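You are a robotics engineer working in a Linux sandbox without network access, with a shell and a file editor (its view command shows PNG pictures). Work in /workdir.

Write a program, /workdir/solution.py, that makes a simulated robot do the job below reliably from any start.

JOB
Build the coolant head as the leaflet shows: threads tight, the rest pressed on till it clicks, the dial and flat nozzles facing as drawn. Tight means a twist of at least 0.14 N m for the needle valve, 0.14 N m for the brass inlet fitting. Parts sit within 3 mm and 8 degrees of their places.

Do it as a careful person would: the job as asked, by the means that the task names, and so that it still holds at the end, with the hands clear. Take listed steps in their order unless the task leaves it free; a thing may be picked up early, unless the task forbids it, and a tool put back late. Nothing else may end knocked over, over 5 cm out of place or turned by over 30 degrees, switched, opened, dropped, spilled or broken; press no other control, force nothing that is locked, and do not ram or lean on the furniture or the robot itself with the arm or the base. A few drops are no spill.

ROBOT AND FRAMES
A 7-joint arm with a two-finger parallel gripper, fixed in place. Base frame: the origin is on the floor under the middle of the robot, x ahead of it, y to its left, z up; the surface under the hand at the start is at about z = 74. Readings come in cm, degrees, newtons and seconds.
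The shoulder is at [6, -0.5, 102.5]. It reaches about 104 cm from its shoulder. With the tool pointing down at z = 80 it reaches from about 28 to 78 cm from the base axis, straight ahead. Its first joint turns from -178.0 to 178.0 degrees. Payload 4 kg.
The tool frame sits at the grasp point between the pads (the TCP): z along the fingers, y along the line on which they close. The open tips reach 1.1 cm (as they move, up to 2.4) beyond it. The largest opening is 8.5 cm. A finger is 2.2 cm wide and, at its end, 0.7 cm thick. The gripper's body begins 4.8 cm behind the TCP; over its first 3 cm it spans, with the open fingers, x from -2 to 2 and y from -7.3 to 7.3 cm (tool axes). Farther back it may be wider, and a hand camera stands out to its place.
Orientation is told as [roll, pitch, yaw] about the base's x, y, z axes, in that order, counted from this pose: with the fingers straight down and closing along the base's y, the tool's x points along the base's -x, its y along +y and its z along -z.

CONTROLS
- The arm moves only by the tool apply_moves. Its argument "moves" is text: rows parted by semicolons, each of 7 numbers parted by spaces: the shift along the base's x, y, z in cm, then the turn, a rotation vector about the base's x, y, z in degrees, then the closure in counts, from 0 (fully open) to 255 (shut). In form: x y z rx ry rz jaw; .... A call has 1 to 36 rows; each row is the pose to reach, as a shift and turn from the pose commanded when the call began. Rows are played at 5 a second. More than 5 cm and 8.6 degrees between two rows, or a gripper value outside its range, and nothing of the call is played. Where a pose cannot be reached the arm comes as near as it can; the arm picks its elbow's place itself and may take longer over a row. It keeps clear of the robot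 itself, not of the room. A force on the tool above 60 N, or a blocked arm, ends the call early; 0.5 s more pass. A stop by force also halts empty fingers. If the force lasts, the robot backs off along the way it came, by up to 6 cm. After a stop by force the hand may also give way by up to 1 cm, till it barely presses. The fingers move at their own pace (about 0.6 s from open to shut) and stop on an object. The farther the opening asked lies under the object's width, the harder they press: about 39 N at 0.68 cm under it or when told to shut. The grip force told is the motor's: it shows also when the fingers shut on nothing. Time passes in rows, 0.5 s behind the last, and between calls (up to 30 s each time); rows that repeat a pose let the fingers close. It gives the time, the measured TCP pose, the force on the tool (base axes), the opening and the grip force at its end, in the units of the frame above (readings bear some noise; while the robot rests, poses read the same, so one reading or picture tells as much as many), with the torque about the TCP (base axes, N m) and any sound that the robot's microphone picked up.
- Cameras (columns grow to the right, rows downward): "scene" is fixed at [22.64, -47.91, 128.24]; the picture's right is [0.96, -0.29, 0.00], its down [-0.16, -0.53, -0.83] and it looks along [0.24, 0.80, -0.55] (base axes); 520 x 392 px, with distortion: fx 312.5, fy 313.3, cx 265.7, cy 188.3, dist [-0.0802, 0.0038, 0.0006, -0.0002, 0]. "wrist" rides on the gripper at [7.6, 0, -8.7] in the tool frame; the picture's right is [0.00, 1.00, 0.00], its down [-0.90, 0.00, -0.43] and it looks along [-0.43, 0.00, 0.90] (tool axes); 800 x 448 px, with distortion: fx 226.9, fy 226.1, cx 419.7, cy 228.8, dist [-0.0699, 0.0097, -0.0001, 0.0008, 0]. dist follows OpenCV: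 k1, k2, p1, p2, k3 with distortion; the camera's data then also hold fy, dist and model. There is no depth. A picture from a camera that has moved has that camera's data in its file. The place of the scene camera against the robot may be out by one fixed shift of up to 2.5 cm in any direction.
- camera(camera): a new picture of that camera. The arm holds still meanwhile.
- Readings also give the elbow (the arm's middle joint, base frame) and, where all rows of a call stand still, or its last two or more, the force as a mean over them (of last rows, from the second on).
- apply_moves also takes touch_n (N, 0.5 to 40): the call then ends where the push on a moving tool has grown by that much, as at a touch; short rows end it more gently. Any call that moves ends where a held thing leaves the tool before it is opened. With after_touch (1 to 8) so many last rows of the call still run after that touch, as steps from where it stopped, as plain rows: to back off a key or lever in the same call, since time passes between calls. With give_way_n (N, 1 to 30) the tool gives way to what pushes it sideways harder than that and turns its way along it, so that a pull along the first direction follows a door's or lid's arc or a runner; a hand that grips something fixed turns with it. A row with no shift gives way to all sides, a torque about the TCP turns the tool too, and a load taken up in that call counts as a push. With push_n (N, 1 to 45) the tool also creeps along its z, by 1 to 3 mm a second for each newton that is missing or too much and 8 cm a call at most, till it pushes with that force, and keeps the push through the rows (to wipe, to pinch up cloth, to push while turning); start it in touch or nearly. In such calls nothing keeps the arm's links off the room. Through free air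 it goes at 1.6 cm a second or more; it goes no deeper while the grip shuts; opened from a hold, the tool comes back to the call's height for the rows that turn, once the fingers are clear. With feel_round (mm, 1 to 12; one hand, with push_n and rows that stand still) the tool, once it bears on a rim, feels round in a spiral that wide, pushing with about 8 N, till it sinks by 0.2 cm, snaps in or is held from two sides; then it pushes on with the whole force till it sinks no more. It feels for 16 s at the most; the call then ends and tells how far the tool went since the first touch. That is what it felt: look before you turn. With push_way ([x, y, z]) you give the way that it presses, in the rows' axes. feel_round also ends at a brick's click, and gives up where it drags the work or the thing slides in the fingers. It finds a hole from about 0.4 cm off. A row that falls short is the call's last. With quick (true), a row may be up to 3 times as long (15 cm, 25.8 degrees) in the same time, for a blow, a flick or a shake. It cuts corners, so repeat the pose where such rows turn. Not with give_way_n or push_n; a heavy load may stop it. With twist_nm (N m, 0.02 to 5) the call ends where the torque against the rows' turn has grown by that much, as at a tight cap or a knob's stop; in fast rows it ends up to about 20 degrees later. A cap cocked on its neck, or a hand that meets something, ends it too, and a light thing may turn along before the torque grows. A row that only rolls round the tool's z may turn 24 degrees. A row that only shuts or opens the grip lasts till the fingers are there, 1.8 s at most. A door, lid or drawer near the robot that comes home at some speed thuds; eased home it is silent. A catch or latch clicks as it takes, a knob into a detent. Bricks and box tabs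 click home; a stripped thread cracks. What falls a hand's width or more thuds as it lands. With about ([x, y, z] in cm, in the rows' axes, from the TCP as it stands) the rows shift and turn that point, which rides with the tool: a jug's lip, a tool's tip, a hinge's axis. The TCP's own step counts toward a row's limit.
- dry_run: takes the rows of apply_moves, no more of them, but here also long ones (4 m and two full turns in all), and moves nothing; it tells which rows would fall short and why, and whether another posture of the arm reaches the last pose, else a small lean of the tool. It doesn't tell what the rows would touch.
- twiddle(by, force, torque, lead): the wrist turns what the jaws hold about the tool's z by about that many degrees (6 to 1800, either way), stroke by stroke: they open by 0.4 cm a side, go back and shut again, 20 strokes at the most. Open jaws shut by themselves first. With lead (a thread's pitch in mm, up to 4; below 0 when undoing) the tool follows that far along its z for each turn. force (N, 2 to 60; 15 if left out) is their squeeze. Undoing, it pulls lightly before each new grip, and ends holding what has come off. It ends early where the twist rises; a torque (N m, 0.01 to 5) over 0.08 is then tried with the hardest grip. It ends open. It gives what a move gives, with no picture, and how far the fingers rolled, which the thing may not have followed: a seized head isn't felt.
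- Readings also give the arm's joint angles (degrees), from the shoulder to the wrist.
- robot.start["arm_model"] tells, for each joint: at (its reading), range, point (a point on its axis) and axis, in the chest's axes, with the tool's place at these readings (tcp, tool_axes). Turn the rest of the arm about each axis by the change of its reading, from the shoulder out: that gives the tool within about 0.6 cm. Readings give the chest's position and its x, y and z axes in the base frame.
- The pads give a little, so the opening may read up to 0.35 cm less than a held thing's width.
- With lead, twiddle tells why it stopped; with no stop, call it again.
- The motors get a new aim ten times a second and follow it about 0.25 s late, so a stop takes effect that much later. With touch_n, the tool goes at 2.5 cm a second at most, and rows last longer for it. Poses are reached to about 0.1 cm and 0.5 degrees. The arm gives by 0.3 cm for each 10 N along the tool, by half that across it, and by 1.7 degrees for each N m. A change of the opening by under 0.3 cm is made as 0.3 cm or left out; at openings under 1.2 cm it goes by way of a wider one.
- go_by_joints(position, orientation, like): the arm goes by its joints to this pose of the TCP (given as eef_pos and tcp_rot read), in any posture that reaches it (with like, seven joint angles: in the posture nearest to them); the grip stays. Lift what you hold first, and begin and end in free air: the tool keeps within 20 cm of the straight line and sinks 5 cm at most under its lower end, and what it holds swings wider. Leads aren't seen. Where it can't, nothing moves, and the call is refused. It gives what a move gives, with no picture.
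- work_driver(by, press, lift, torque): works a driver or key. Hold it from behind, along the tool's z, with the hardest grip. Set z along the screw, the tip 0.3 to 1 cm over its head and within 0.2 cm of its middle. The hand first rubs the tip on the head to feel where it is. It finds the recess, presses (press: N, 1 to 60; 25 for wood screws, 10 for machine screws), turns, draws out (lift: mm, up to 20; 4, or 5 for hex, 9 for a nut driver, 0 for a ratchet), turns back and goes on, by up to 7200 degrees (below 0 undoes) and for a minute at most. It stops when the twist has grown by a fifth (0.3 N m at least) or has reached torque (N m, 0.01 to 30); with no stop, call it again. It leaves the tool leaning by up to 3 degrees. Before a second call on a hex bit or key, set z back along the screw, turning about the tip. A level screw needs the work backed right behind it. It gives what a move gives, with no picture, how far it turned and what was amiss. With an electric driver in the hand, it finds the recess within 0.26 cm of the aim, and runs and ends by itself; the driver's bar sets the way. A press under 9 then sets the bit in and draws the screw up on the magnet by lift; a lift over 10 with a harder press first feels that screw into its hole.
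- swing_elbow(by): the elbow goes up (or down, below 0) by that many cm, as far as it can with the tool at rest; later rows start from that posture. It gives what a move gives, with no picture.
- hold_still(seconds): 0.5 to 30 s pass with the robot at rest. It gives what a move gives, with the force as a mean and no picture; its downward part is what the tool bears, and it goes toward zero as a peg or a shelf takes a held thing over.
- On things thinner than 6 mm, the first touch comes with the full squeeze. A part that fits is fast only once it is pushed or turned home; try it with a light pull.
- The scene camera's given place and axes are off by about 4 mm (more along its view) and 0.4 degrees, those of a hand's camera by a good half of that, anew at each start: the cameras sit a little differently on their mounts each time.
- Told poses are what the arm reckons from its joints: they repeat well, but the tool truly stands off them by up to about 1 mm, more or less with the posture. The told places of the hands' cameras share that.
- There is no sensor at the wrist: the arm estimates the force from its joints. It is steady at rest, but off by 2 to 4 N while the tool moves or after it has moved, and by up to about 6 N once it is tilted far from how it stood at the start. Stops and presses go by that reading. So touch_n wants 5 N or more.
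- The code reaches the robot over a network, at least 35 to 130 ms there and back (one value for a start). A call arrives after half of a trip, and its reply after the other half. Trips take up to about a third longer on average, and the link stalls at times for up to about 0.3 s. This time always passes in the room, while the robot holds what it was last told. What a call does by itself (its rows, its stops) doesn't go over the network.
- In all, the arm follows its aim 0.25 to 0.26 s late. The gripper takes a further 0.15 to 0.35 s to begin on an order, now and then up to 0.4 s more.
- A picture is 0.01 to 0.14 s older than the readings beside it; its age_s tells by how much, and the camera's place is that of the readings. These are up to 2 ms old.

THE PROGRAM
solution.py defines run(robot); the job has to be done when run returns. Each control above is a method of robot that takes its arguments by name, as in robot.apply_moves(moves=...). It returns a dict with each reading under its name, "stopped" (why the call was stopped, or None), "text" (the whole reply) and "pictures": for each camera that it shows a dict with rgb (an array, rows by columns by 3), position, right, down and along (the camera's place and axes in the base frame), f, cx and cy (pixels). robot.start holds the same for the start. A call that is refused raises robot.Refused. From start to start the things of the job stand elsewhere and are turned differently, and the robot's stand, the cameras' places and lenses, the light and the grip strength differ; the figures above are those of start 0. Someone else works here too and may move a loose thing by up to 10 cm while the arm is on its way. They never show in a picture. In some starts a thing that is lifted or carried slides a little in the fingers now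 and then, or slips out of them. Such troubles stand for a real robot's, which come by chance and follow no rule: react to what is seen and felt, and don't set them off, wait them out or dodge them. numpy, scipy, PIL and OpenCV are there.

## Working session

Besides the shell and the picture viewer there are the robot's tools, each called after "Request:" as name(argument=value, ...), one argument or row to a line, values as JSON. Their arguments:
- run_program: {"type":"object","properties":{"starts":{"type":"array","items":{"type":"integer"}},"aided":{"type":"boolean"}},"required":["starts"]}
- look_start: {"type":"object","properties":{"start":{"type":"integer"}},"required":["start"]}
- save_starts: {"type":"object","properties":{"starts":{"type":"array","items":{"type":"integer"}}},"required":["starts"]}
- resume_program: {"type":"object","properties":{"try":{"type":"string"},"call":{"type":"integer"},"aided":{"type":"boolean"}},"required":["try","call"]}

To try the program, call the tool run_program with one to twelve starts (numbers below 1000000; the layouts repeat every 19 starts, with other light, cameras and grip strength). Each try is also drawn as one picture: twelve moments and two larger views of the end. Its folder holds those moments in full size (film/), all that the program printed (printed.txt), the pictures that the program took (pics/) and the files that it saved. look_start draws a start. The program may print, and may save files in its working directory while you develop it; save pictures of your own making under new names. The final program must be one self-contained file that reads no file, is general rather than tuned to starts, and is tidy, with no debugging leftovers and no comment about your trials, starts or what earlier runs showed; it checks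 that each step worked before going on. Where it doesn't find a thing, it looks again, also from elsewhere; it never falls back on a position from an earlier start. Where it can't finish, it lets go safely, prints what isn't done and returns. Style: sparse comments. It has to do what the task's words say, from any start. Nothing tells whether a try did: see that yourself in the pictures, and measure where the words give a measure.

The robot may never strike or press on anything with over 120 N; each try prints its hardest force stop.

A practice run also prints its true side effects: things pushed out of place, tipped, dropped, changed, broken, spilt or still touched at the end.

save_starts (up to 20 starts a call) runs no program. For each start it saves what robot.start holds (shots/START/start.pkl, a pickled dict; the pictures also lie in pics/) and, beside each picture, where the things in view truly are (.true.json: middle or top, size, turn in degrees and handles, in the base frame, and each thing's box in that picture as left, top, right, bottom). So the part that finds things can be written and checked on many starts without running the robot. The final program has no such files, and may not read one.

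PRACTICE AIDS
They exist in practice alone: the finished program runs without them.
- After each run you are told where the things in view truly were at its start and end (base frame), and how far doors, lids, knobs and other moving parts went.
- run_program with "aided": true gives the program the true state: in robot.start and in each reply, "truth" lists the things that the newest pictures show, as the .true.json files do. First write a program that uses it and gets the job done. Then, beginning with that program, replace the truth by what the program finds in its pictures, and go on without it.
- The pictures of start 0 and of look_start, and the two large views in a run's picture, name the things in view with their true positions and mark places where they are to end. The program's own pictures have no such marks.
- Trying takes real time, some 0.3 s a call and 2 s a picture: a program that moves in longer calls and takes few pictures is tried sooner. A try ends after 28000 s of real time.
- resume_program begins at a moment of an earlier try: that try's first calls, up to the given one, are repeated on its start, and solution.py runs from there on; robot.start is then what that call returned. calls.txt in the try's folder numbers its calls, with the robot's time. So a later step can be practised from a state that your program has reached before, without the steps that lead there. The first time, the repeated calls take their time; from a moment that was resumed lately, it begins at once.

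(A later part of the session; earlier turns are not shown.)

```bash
                if all(arm.jump(*stop) for stop in stops):
                    if (arm.near(goal, 0.3, 2) or arm.slide(*down)) and arm.settle(goal):
                        return
                    raise Trouble("the hand did not get down to its place")
                if arm.reply["stopped"]:
                    raise Trouble("the hand was stopped on its way")
        raise Trouble("there is no clear way for the hand")
E
cat > src/z_job.py <<'E'


# ---------------------------------------------------------------- the job

LENS = np.array([7.6, 0.0, -8.7])
BENCH_TOP = 74.0


class Job:
    def __init__(self, robot):
        self.robot, self.arm = robot, Arm(robot)
        self.bench = Bench(self.arm.chain.shoulder, BENCH_TOP)
        self.pilot = Pilot(self.arm, self.bench)

    def view_from(self, lens, az, tilt):
        """A picture with the camera at a place, or None if the arm cannot get there."""
        R = aim(az, tilt)
        try:
            self.pilot.travel(Pose(R, lens - R @ LENS))
        except Trouble:
            return None
        return self.arm.look()

    def view_round(self, bearing, distance, tilt):
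        lens = self.arm.chain.shoulder * [1, 1, 0] + distance * heading(bearing) + Z * (self.bench.table + 38)
        return self.view_from(lens, bearing, tilt)

    def busy_side(self):
        """The bearing on which the scene camera sees most red and orange things."""
        scene = View(self.robot.start["pictures"]["scene"], Eye())
        rows, columns = np.nonzero(chroma(scene.rgb)[0] > 0.6)
        out = scene.on_plane(np.c_[columns, rows], self.bench.table + 1) - self.arm.chain.shoulder if len(rows) else np.zeros((0, 3))
        out = out[np.linalg.norm(out[:, :2], axis=1) < 100]
        return azimuth(np.median(out, 0) if len(out) > 20 else self.arm.pose.p - self.arm.chain.shoulder)

    def find_manifold(self):
        bench, views, side = self.bench, [], self.busy_side()
        for distance, turn in itertools.product((54, 66), (10, 30, -10, 55, -35, 80, -60)):
            view = self.view_round(side + turn, distance, 15)
            if view:
                views.append(view)
                bench.find_manifold(view)
            if bench.manifold:
                break
        else:
            raise Trouble("the manifold is nowhere to be seen")
        centre = bench.manifold.p
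        out = azimuth(centre - self.arm.chain.shoulder)
        for twist, tilt, back, height in ((80, 0, 3, 26), (80, 45, 15, 30), (0, 45, 12, 30), (-80, 45, 15, 30), (-80, 0, 3, 26)):
            inward = max(0, apart(centre, self.arm.chain.shoulder) - 56) * (twist != 0)
            lens = centre - back * heading(out + twist) - inward * heading(out) + Z * height
            views.append(self.view_from(lens, out + twist, tilt))
        return [view for view in views if view]

    def overview(self):
        middle = azimuth(self.bench.manifold([0, -10, 0]) - self.arm.chain.shoulder)
        places = [(middle + turn, 47, 10) for turn in (-39, -13, 13, 39)] + [(middle + turn, 69, 25) for turn in (39, 13, -13, -39)]
        return [view for view in (self.view_round(*place) for place in places) if view]
E
cat > dev/dbg.py <<'E'


np.set_printoptions(precision=2,suppress=True,linewidth=170)
import time as _time
_KNOWN=('t:','eef_pos','tcp_rot','contact_force','wrist_torque','finger_gap','grasp_force','joint','elbow','chest','mean force')
_LOG=[]
def log(*a):
    _LOG.append(' '.join(str(x) for x in a)); open('log.txt','a').write(_LOG[-1]+'\n')
class Spy:
    def __init__(s,robot): s.r=robot; s.start=robot.start; s.Refused=robot.Refused; s.n=0
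    def __getattr__(s,name):
        f=getattr(s.r,name)
        def call(**kw):
            try: o=f(**kw)
            except s.Refused as e:
                s.n+=1; log('   #%d'%s.n,name,'REFUSED',str(e)[:200]); raise
            s.n+=1
            if 'eef_pos' not in o: log('   #%d'%s.n,name); return o
            ex=[l[:110] for l in o['text'].split('\n') if not l.startswith(_KNOWN)]
            arg={k:v for k,v in kw.items() if k not in('moves','position','orientation','like')}
            if 'moves' in kw: r=kw['moves'].split(';'); arg='%dr [%s] %s'%(len(r),' '.join('%g'%round(float(v),2) for v in r[-1].split()),arg or '')
            if 'like' in kw: arg='dq %d'%np.abs(np.array(kw['like'])-o['joint angles']).max()
            log('   #%d'%s.n,name[:5],arg,'t',o['t'],'p',*o['eef_pos'],'q',*[round(v) for v in o['joint angles']],'F',*[round(v,1) for v in o.get('mean force',o['contact_force'])],'gap',o['finger_gap'],*ex)
            return o
        return call
E
cat > dev/e9.py <<'E'
def run(robot):
    job=Job(Spy(robot)); t=_time.time()
    views=job.find_manifold(); views+=job.overview()
    job.bench.calibrate(views); m=job.bench.manifold
    print(len(views),m.p,azimuth(m.R[:,0]),job.arm.eye.shift,job.arm.eye.turn,_time.time()-t)
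E
cat > dev/mk.sh <<'E'
cd /workdir; cat src/[a-z]_*.py dev/dbg.py dev/$1.py > solution.py; python3 -m py_compile solution.py; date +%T
E
cat > dev/lib.py <<'E'
import glob,json,sys,pickle,time
for f in sorted(glob.glob('/workdir/src/[a-z]_*.py')): exec(compile(open(f).read(),f,'exec'))
np.set_printoptions(precision=2,suppress=True,linewidth=170)
CT=np.array([[0,1,0],[-.9029,0,-.4299],[-.4299,0,.9029]]).T
def loadpic(path):
    p=json.load(open(path+'.json')); p['rgb']=cv2.imread(path+'.png')[...,::-1].copy(); return p
def loadview(path,eye,gap=8.5):
    p=loadpic(path)
    R=Rotation.from_matrix(np.array([p[k] for k in ('right','down','along')]).T@CT.T).as_matrix()
    return View(p,eye,Pose(R,np.array(p['position'])-R@LENS),gap)
def save(path,rgb): cv2.imwrite(path,np.ascontiguousarray(rgb[...,::-1]))
def mont(ims,c):
    h,w=max(i.shape[0] for i in ims),max(i.shape[1] for i in ims)
    r=(len(ims)+c-1)//c
    o=np.zeros((r*h,c*w,3),np.uint8)
    for k,i in enumerate(ims):
        o[k//c*h:k//c*h+i.shape[0],k%c*w:k%c*w+i.shape[1]]=i
    return o
def overlay(view,kind,pose,size=320,pad=1.0,rgb=None):
    uv=view.project(pose(kind.points)); c=(uv.min(0)+uv.max(0))/2; h=(uv.max(0)-uv.min(0)).max()/2+pad*view.scale(pose.p); k=size/2/h
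    M=np.array([[k,0,size/2-k*c[0]],[0,k,size/2-k*c[1]]])
    im=cv2.warpAffine(view.rgb if rgb is None else rgb,M,(size,size),flags=cv2.INTER_CUBIC)
    for _,v in kind.pieces:
        cv2.polylines(im,[cv2.convexHull(np.round(((view.project(pose(v))-c)*k+size/2)*16).astype(np.int32))],True,(0,255,0),1,cv2.LINE_AA,4)
    return im
def truth(s):
    T={}
    for c in ('scene','wrist'):
        for t in json.load(open(f'/workdir/shots/{s%19}/pics/000_{c}.true.json'))['things']: T[(t['name'],tuple(t['centre']))]=t
    return list(T.values())
E
cat > tmp/t3.py <<'E'
exec(open('dev/lib.py').read())
class Fake:
    class Refused(Exception): pass
    def __init__(s,n): s.start=pickle.load(open(f'shots/{n}/start.pkl','rb'))
for n in range(19):
    j=Job(Fake(n)); print(n,round(j.busy_side()),end='; ')
for s in (1,2,3,5,6,9,10,13,16):
    eye=Eye(); V=[loadview(f[:-4],eye) for f in sorted(glob.glob(f'runs/006_start{s}/pics/0*_wrist.png'))][1:9]
    b=Job(Fake(s)).bench; t=time.time()
    hits=[]
    for v in V:
        p,h=match_holes(MANIFOLD.holes,v.spots(77.5)); hits.append(h.sum()); b.find_manifold(v)
    t1=time.time(); b.calibrate(V)
    print(s,hits,b.manifold.p,round(azimuth(b.manifold.R[:,0]),1),'bearing',round(azimuth(b.manifold.p-b.shoulder)),'d',round(apart(b.manifold.p,b.shoulder)),eye.shift,eye.turn,round(t1-t,1),round(time.time()-t1,1))
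E
python3 tmp/t3.py
```

```text
0 -10; 1 38; 2 -28; 3 -27; 4 -36; 5 28; 6 -13; 7 12; 8 33; 9 -42; 10 26; 11 13; 12 -12; 13 -6; 14 -22; 15 37; 16 -29; 17 25; 18 0; 1 [np.int64(6), np.int64(11), np.int64(11), np.int64(11), np.int64(3), np.int64(10), np.int64(2), np.int64(0)] [51.48 20.01 77.27] -0.1 bearing 24 d 50 [ 0.08 -0.16  0.18] [ 0.11 -0.11  0.16] 0.6 1.1
2 [np.int64(10), np.int64(11), np.int64(11), np.int64(9), np.int64(3), np.int64(6), np.int64(7), np.int64(2)] [56.49  0.02 77.18] -0.1 bearing 0 d 50 [ 0.26  0.07 -0.12] [-0.23 -0.1   0.22] 0.5 1.3
3 [np.int64(8), np.int64(11), np.int64(11), np.int64(11), np.int64(3), np.int64(7), np.int64(6), np.int64(2)] [61.49  9.79 77.48] -0.1 bearing 10 d 56 [ 0.17 -0.06 -0.04] [-0.32  0.06  0.34] 0.4 1.5
5 [np.int64(8), np.int64(11), np.int64(11), np.int64(11), np.int64(3), np.int64(8), np.int64(5), np.int64(0)] [56.4   9.89 77.49] -0.1 bearing 11 d 51 [-0.22 -0.27  0.02] [-0.11 -0.09 -0.04] 0.4 1.3
6 [np.int64(2), np.int64(11), np.int64(11), np.int64(11), np.int64(4), np.int64(11), np.int64(5), np.int64(0)] [51.55 35.02 77.43] -0.2 bearing 38 d 57 [ 0.13 -0.1  -0.1 ] [0.09 0.08 0.15] 0.4 1.4
9 [np.int64(11), np.int64(11), np.int64(11), np.int64(9), np.int64(3), np.int64(5), np.int64(7), np.int64(0)] [ 56.37 -10.06  77.39] -0.1 bearing -11 d 51 [ 0.25 -0.05 -0.22] [-0.3  -0.16 -0.16] 0.4 1.2
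10 [np.int64(3), np.int64(11), np.int64(11), np.int64(11), np.int64(5), np.int64(8), np.int64(2), np.int64(0)] [51.62 25.16 77.34] 0.0 bearing 29 d 52 [ 0.08 -0.23 -0.03] [-0.15  0.22  0.01] 0.4 1.1
13 [np.int64(8), np.int64(11), np.int64(11), np.int64(11), np.int64(3), np.int64(9), np.int64(6), np.int64(0)] [51.44 15.09 77.59] -0.0 bearing 18 d 48 [0.18 0.01 0.36] [-0.11 -0.24  0.11] 0.4 1.4
16 [np.int64(10), np.int64(11), np.int64(11), np.int64(11), np.int64(3), np.int64(6), np.int64(5), np.int64(0)] [ 50.42 -29.72  77.46] -45.3 bearing -34 d 53 [ 0.4   0.03 -0.09] [-0.2   0.05  0.17] 0.5 1.3
```

```bash
cd /workdir && ls -la . src dev tmp runs | head -120 && wc -l src/* && cat src/a_geom.py
```

```text
.:
total 48
drwxr-xr-x 11 agent agent 4096 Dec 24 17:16 .
drwxr-xr-x 22 root  root  4096 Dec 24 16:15 ..
drwxr-xr-x  2 agent agent 4096 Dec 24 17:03 __pycache__
drwxr-xr-x  2 agent agent 4096 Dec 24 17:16 dev
drwxr-xr-x  2 agent agent 4096 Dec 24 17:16 old
drwxr-xr-x  2 agent agent 4096 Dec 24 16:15 pics
drwxr-xr-x 23 agent agent 4096 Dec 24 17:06 runs
drwxr-xr-x 21 agent agent 4096 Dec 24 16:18 shots
-rw-r--r--  1 agent agent  381 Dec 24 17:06 solution.py
drwxr-xr-x  2 agent agent 4096 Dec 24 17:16 src
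drwxr-xr-x  3 agent agent 4096 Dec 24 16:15 start0
drwxr-xr-x  2 agent agent 4096 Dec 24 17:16 tmp

dev:
total 76
drwxr-xr-x  2 agent agent 4096 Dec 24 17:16 .
drwxr-xr-x 11 agent agent 4096 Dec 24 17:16 ..
-rw-r--r--  1 agent agent 4392 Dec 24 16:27 base.py
-rw-r--r--  1 agent agent 1676 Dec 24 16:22 cam.py
-rw-r--r--  1 agent agent 1401 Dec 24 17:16 dbg.py
-rw-r--r--  1 agent agent  363 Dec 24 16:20 e1.py
-rw-r--r--  1 agent agent 1235 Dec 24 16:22 e2.py
-rw-r--r--  1 agent agent 1173 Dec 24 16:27 e3.py
-rw-r--r--  1 agent agent  662 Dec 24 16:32 e4.py
-rw-r--r--  1 agent agent  698 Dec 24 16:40 e5.py
-rw-r--r--  1 agent agent 1256 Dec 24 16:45 e6.py
-rw-r--r--  1 agent agent 1330 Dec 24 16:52 e7.py
-rw-r--r--  1 agent agent 1145 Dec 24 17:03 e8.py
-rw-r--r--  1 agent agent  256 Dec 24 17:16 e9.py
-rw-r--r--  1 agent agent  139 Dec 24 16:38 last.sh
-rw-r--r--  1 agent agent 1638 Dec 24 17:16 lib.py
-rw-r--r--  1 agent agent  112 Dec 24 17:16 mk.sh
-rw-r--r--  1 agent agent 3949 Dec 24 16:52 xp.py

runs:
total 92
drwxr-xr-x 23 agent agent 4096 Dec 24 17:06 .
drwxr-xr-x 11 agent agent 4096 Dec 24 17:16 ..
drwxr-xr-x  3 agent agent 4096 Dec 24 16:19 002_start1
drwxr-xr-x  4 agent agent 4096 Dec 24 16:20 003_start0
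drwxr-xr-x  4 agent agent 4096 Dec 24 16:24 004_start0
drwxr-xr-x  4 agent agent 4096 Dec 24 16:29 005_start0
drwxr-xr-x  4 agent agent 4096 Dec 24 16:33 006_start1
drwxr-xr-x  4 agent agent 4096 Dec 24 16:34 006_start10
drwxr-xr-x  4 agent agent 4096 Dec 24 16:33 006_start13
drwxr-xr-x  4 agent agent 4096 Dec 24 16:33 006_start16
drwxr-xr-x  4 agent agent 4096 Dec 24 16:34 006_start2
drwxr-xr-x  4 agent agent 4096 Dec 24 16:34 006_start3
drwxr-xr-x  4 agent agent 4096 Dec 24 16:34 006_start5
drwxr-xr-x  4 agent agent 4096 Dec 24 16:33 006_start6
drwxr-xr-x  4 agent agent 4096 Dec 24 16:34 006_start9
drwxr-xr-x  4 agent agent 4096 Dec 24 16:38 007_start0
drwxr-xr-x  4 agent agent 4096 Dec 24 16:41 008_start0
drwxr-xr-x  4 agent agent 4096 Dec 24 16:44 009_start0
drwxr-xr-x  4 agent agent 4096 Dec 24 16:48 010_start0
drwxr-xr-x  4 agent agent 4096 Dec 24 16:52 011_start0
drwxr-xr-x  4 agent agent 4096 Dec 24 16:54 012_start0
drwxr-xr-x  4 agent agent 4096 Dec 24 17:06 013_start0
drwxr-xr-x  4 agent agent 4096 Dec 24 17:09 014_start0

src:
total 68
drwxr-xr-x  2 agent agent  4096 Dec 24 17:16 .
drwxr-xr-x 11 agent agent  4096 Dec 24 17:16 ..
-rw-r--r--  1 agent agent  8988 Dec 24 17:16 a_geom.py
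-rw-r--r--  1 agent agent 11159 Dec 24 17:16 b_view.py
-rw-r--r--  1 agent agent  7721 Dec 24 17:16 c_arm.py
-rw-r--r--  1 agent agent 16055 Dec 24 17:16 d_bench.py
-rw-r--r--  1 agent agent  5591 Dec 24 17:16 e_plan.py
-rw-r--r--  1 agent agent  2715 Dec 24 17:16 z_job.py

tmp:
total 16824
drwxr-xr-x  2 agent agent    4096 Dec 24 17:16 .
drwxr-xr-x 11 agent agent    4096 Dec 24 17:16 ..
-rw-r--r--  1 agent agent     942 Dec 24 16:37 f1.py
-rw-r--r--  1 agent agent    1352 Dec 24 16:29 m1.py
-rw-r--r--  1 agent agent     366 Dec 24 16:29 m2.py
-rw-r--r--  1 agent agent    2374 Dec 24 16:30 m3.py
-rw-r--r--  1 agent agent     849 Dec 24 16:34 m4.py
-rw-r--r--  1 agent agent    1679 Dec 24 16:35 m5.py
-rw-r--r--  1 agent agent    1003 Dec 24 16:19 mont.py
-rw-r--r--  1 agent agent 2713144 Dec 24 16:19 scene0.png
-rw-r--r--  1 agent agent  340997 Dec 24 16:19 scene18.png
-rw-r--r--  1 agent agent 2653920 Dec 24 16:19 scene9.png
-rw-r--r--  1 agent agent     683 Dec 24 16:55 t1.py
-rw-r--r--  1 agent agent     894 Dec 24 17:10 t2.py
-rw-r--r--  1 agent agent     796 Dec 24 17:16 t3.py
-rw-r--r--  1 agent agent     522 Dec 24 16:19 tt.py
-rw-r--r--  1 agent agent  999769 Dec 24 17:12 v.png
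-rw-r--r--  1 agent agent 1895687 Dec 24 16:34 v2.png
-rw-r--r--  1 agent agent 2522259 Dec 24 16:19 wrist0.png
-rw-r--r--  1 agent agent 2831350 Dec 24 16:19 wrist12.png
-rw-r--r--  1 agent agent  457988 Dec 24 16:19 wrist18.png
-rw-r--r--  1 agent agent 2738954 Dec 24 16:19 wrist6.png
-rw-r--r--  1 agent agent     891 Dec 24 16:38 ws.py
  223 src/a_geom.py
  228 src/b_view.py
  153 src/c_arm.py
  306 src/d_bench.py
  100 src/e_plan.py
   58 src/z_job.py
 1068 total
"""Builds the coolant head: valves, inlet, stopper and gauge, hoses, nozzles."""
import functools
import itertools

import cv2
import numpy as np
from scipy import ndimage
from scipy.optimize import least_squares, linear_sum_assignment
from scipy.spatial import ConvexHull
from scipy.spatial.transform import Rotation

# ---------------------------------------------------------------- geometry (cm, degrees)

X, Y, Z = np.eye(3)
FINGERS_DOWN = np.diag([-1.0, 1.0, -1.0])
FULL_GAP = 8.5


def unit(v):
    return np.asarray(v, float) / np.linalg.norm(v)


def spin(rotvec):
    return Rotation.from_rotvec(rotvec, degrees=True).as_matrix()


def rotvec(R):
    return Rotation.from_matrix(R).as_rotvec(degrees=True)


def heading(az):
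    return np.array([np.cos(np.radians(az)), np.sin(np.radians(az)), 0.0])


def azimuth(v):
    return float(np.degrees(np.arctan2(v[1], v[0])))


def wrap(a):
    return (a + 180.0) % 360.0 - 180.0


def angle(a, b):
    return float(np.degrees(np.arccos(np.clip(unit(a) @ unit(b), -1, 1))))


def turn_between(a, b):
    return float(np.degrees(np.arccos(np.clip((np.sum(a * b) - 1) / 2, -1, 1))))


def apart(a, b):
    return float(np.hypot(a[0] - b[0], a[1] - b[1]))


def aim(az, tilt=0.0, bank=0.0):
    """Tool axes with the camera on the side az; tilt swings the fingers towards az."""
    return spin(Z * az) @ spin(X * bank) @ spin(-Y * tilt) @ np.diag([1.0, -1.0, -1.0])


class Pose:
    def __init__(self, R, p):
        self.R, self.p = np.asarray(R, float), np.asarray(p, float)

    def __call__(self, points):
        return np.asarray(points, float) @ self.R.T + self.p

    def __mul__(self, other):
        return Pose(self.R @ other.R, self(other.p))

    def __add__(self, shift):
        return Pose(self.R, self.p + shift)

    def inv(self):
        return Pose(self.R.T, -self.R.T @ self.p)

    def turned(self, vec, about):
        R = spin(vec)
        return Pose(R @ self.R, R @ (self.p - about) + about)


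def ring(r, z, n=20):
    a = np.arange(n) * 2 * np.pi / n
    return np.c_[r * np.cos(a), r * np.sin(a), np.full(n, z)]


def lathe(*profile):
    return np.vstack([ring(r, z) for z, r in profile])


def box(xs, ys, zs):
    return np.array(list(itertools.product(xs, ys, zs)), float)


def slab(*levels):
    """A box that may taper, from two levels of x0, x1, y0, y1, z."""
    return np.vstack([box(level[:2], level[2:4], level[4:]) for level in levels])


def skin(solid, step):
    """Points over the surface of a slab."""
    corners = solid.reshape(2, 2, 2, 3)
    shares = [np.linspace(0, 1, int(np.linalg.norm(np.diff(corners, axis=k), axis=-1).max() / step) + 2) for k in range(3)]
    points = np.einsum("ai,bj,ck,ijkx->abcx", *[np.c_[1 - s, s] for s in shares], corners)
    outer = np.ones(points.shape[:3], bool)
    outer[1:-1, 1:-1, 1:-1] = False
    return points[outer]


# ---------------------------------------------------------------- the kit and the gripper

RED, BRASS, ORANGE, BLUE, DARK, PALE, BENCH = range(7)


class Kind:
    """A part as convex pieces; z runs up its axis from the end that goes in, x is its wide way.

    It is gripped over the stretch zone, where it is width wide, and is home when depth deep in its seat.
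    Lying on the bench, its axis dips by lean.
    """

    def __init__(self, name, pieces, colour, zone, width, depth, lean=0.0, flat=False):
        self.name, self.pieces, self.colour = name, pieces, colour
        self.zone, self.width, self.depth, self.lean, self.flat = zone, width, depth, lean, flat
        self.points = np.vstack([v for _, v in pieces])
        self.length = self.points[:, 2].max()
        self.middle = Z * self.length / 2
        self.colours = sorted({c for c, _ in pieces})
        self.mark = Z * np.mean([v[:, 2].mean() for c, v in pieces if c == colour])


def hose(size, balls):
    pieces = [(ORANGE, PEG), (ORANGE, lathe((1.6, 1.0), (3.0, 1.0)))]
    for z in 3.0 + 1.45 * np.arange(balls):
        pieces.append((BLUE, lathe((z, .75), (z + .3, 1.0), (z + .6, 1.0), (z + 1.0, .85), (z + 1.4, .55))))
    top = 3.0 + 1.45 * balls
    pieces.append((BLUE, lathe((top - .1, .75), (top + .05, .75))))
    pieces.append((BLUE, lathe((top, .55), (top + .8, .55), (top + .9, .47))))
    return Kind(f"{size} hose", pieces, BLUE, (top - 2.8, top - 0.6), 2.0, 1.6)


def nozzle(style, pieces, lean, flat=False):
    socket = (ORANGE, lathe((0, 1.03), (1.3, 1.03)))
    return Kind(f"{style} nozzle", [socket] + pieces, ORANGE, (0.0, 1.3), 2.06, 0.9, lean, flat)


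def flare(half):
    return [(ORANGE, np.vstack([ring(1.0, 1.3), box((-half, half), (-.22, .22), (3.8,))]))]


PEG = lathe((0, .45), (.12, .55), (1.6, .55))
THREAD = (BRASS, lathe((0, .42), (.12, .53), (1.2, .53)))
DIAL = lathe((-1.1, 2.1), (1.1, 2.1))[:, [0, 2, 1]] + 5.0 * Z
VALVE = Kind("needle valve", [THREAD, (BRASS, lathe((1.2, .85), (1.95, .85))), (BRASS, lathe((1.95, .35), (2.6, .35))),
                              (RED, lathe((2.55, 1.3), (4.2, 1.3)))], RED, (2.55, 4.2), 2.6, 1.2, -14.0)
INLET = Kind("inlet fitting", [THREAD, (BRASS, lathe((1.2, 1.3), (2.4, 1.3))),
                               (BRASS, lathe((2.4, .68), (5.05, .68), (5.2, .6)))], BRASS, (3.4, 5.1), 1.45, 1.2)
STOPPER = Kind("stopper", [(DARK, PEG), (DARK, lathe((1.6, 1.0), (3.1, 1.0)))], DARK, (2.0, 3.3), 2.0, 1.6)
GAUGE = Kind("pressure gauge", [(BRASS, PEG), (BRASS, lathe((1.6, .76), (3.0, .76))), (DARK, DIAL)],
             BRASS, (4.1, 5.9), 4.2, 1.6, flat=True)
HOSES = [hose("stub", 2), hose("short", 4), hose("medium", 6), hose("long", 8)]
NOZZLES = [nozzle("needle", [(ORANGE, lathe((1.3, 1.03), (2.2, .3))), (PALE, lathe((2.2, .14), (5.2, .14)))], 12.0),
           nozzle("round", [(ORANGE, lathe((1.3, 1.03), (3.3, .38)))], 16.0),
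           nozzle("flat", flare(1.25), 16.0, True),
           nozzle("fan", flare(2.4), 16.0, True)]


def resting(kind, x, y, az, lean, ground):
    """Pose of a part on the ground, its mark at x, y and its axis towards az, dipping by lean."""
    R = spin(Z * az) @ spin(Y * lean) @ np.array([[0.0, 0, 1], [1, 0, 0], [0, 1, 0]])
    p = np.array([x, y, 0.0]) - R @ kind.mark
    p[2] = ground - (kind.points @ R[2]).min()
    return Pose(R, p)


class Fixture:
    """A drilled block; the origin is the middle of its top and y runs along it."""

    def __init__(self, size, holes, extras=()):
        width, length, self.height = size
        self.holes = np.array([(x, y, 0.0) for x, y, _ in holes])
        self.radii = [r for _, _, r in holes]
        self.solids = [box((-width / 2, width / 2), (-length / 2, length / 2), (-self.height, 0)), *extras]


ROW = 8.1 - 5.4 * np.arange(5)
MANIFOLD = Fixture((8.2, 31.6, 3.5), [(0, 13.5, .58)] + [(-2.3, y, .58) for y in ROW[:4]] + [(-2.3, ROW[4], .96)]
                   + [(2.3, y, .96) for y in ROW],
                   [box((-3, 3), (15.8 * end, 18 * end), (-3.5, -3.05)) for end in (1, -1)]
                   + [lathe((-3.1, .5), (-2.65, .5)) + [x, y, 0] for x in (-1.8, 1.8) for y in (-16.9, 16.9)])
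VALVE_BLOCK = Fixture((11, 16, 2.4), [(x, y, .62) for x in (-3, 3) for y in (-5.5, 0, 5.5)])
HOSE_BLOCK = Fixture((6, 25, 2.4), [(0, y, .62) for y in 4.8 * np.arange(-2, 3)])


def tip_reach(gap):
    return float(np.sqrt(5.75 ** 2 - (gap / 2 - 0.55) ** 2) - 3.3)


def hand_pieces(gap):
    """The gripper as slabs in the tool frame: the fingers' ends, then their links and the palm, then the rest."""
    h, t = gap / 2, tip_reach(gap)
    knuckle = 6.25 + 0.12 * gap
    finger = [slab((-1.1, 1.1, h, h + .72, t), (-1.1, 1.1, h, h + .72, t - 3.75)),
              slab((-.8, .8, h + .5, h + 1.15, t - 1.0), (-1.0, 1.0, h + .3, h + 1.3, t - 3.9)),
              slab((-1.2, 1.2, h + .3, h + 1.3, t - 3.6), (-1.4, 1.4, h + .2, h + 3.1, t - 4.6)),
              slab((-1.4, 1.4, h + .2, h + 3.1, t - 4.6), (-1.5, 1.5, h + .2, h + 3.3, t - 5.6)),
              slab((-1.4, 1.4, h + 2.0, h + 3.1, t - 5.0), (-1.5, 1.5, knuckle - 2, knuckle, -6.5)),
              slab((-1.5, 1.5, knuckle - 3, knuckle, -6.5), (-1.5, 1.5, 2.0, knuckle, -8.6)),
              slab((-2.0, 2.0, h + .2, h + 1.3, t - 4.0), (-2.0, 2.0, .7, 2.0, -7.7))]
    return [v * [1, side, 1] for v in finger for side in (1, -1)] + [
        slab((-2.0, 2.0, -2.2, 2.2, -5.8), (-3.7, 3.7, -4.0, 4.0, -9.0)),
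        slab((-3.8, 3.8, -3.8, 3.8, -9.0), (-3.8, 3.8, -3.8, 3.8, -21.0)),
        slab((-5.4, -3.0, -1.6, 1.6, -7.7), (-5.4, -3.0, -1.6, 1.6, -11.5)),
        slab((6.2, 9.0, -1.4, 1.4, -8.1), (3.5, 10.2, -1.4, 1.4, -12.5)),
        slab((3.0, 8.3, -4.6, 4.6, -13.6), (3.0, 8.3, -4.6, 4.6, -16.8)),
        slab((-4.0, 4.0, -4.0, 4.0, -21.0), (-4.8, 4.8, -4.8, 4.8, -35.0))]


@functools.lru_cache(maxsize=None)
def hand_skin(gap):
    """Surface points of the fingers' ends, and of the rest of the gripper."""
    pieces = hand_pieces(gap)
    return (np.vstack([skin(v, 0.3) for v in pieces[:4]]),
            np.vstack([skin(v, 0.7) for v in pieces[4:14]] + [skin(v, 1.2) for v in pieces[14:]]))
```

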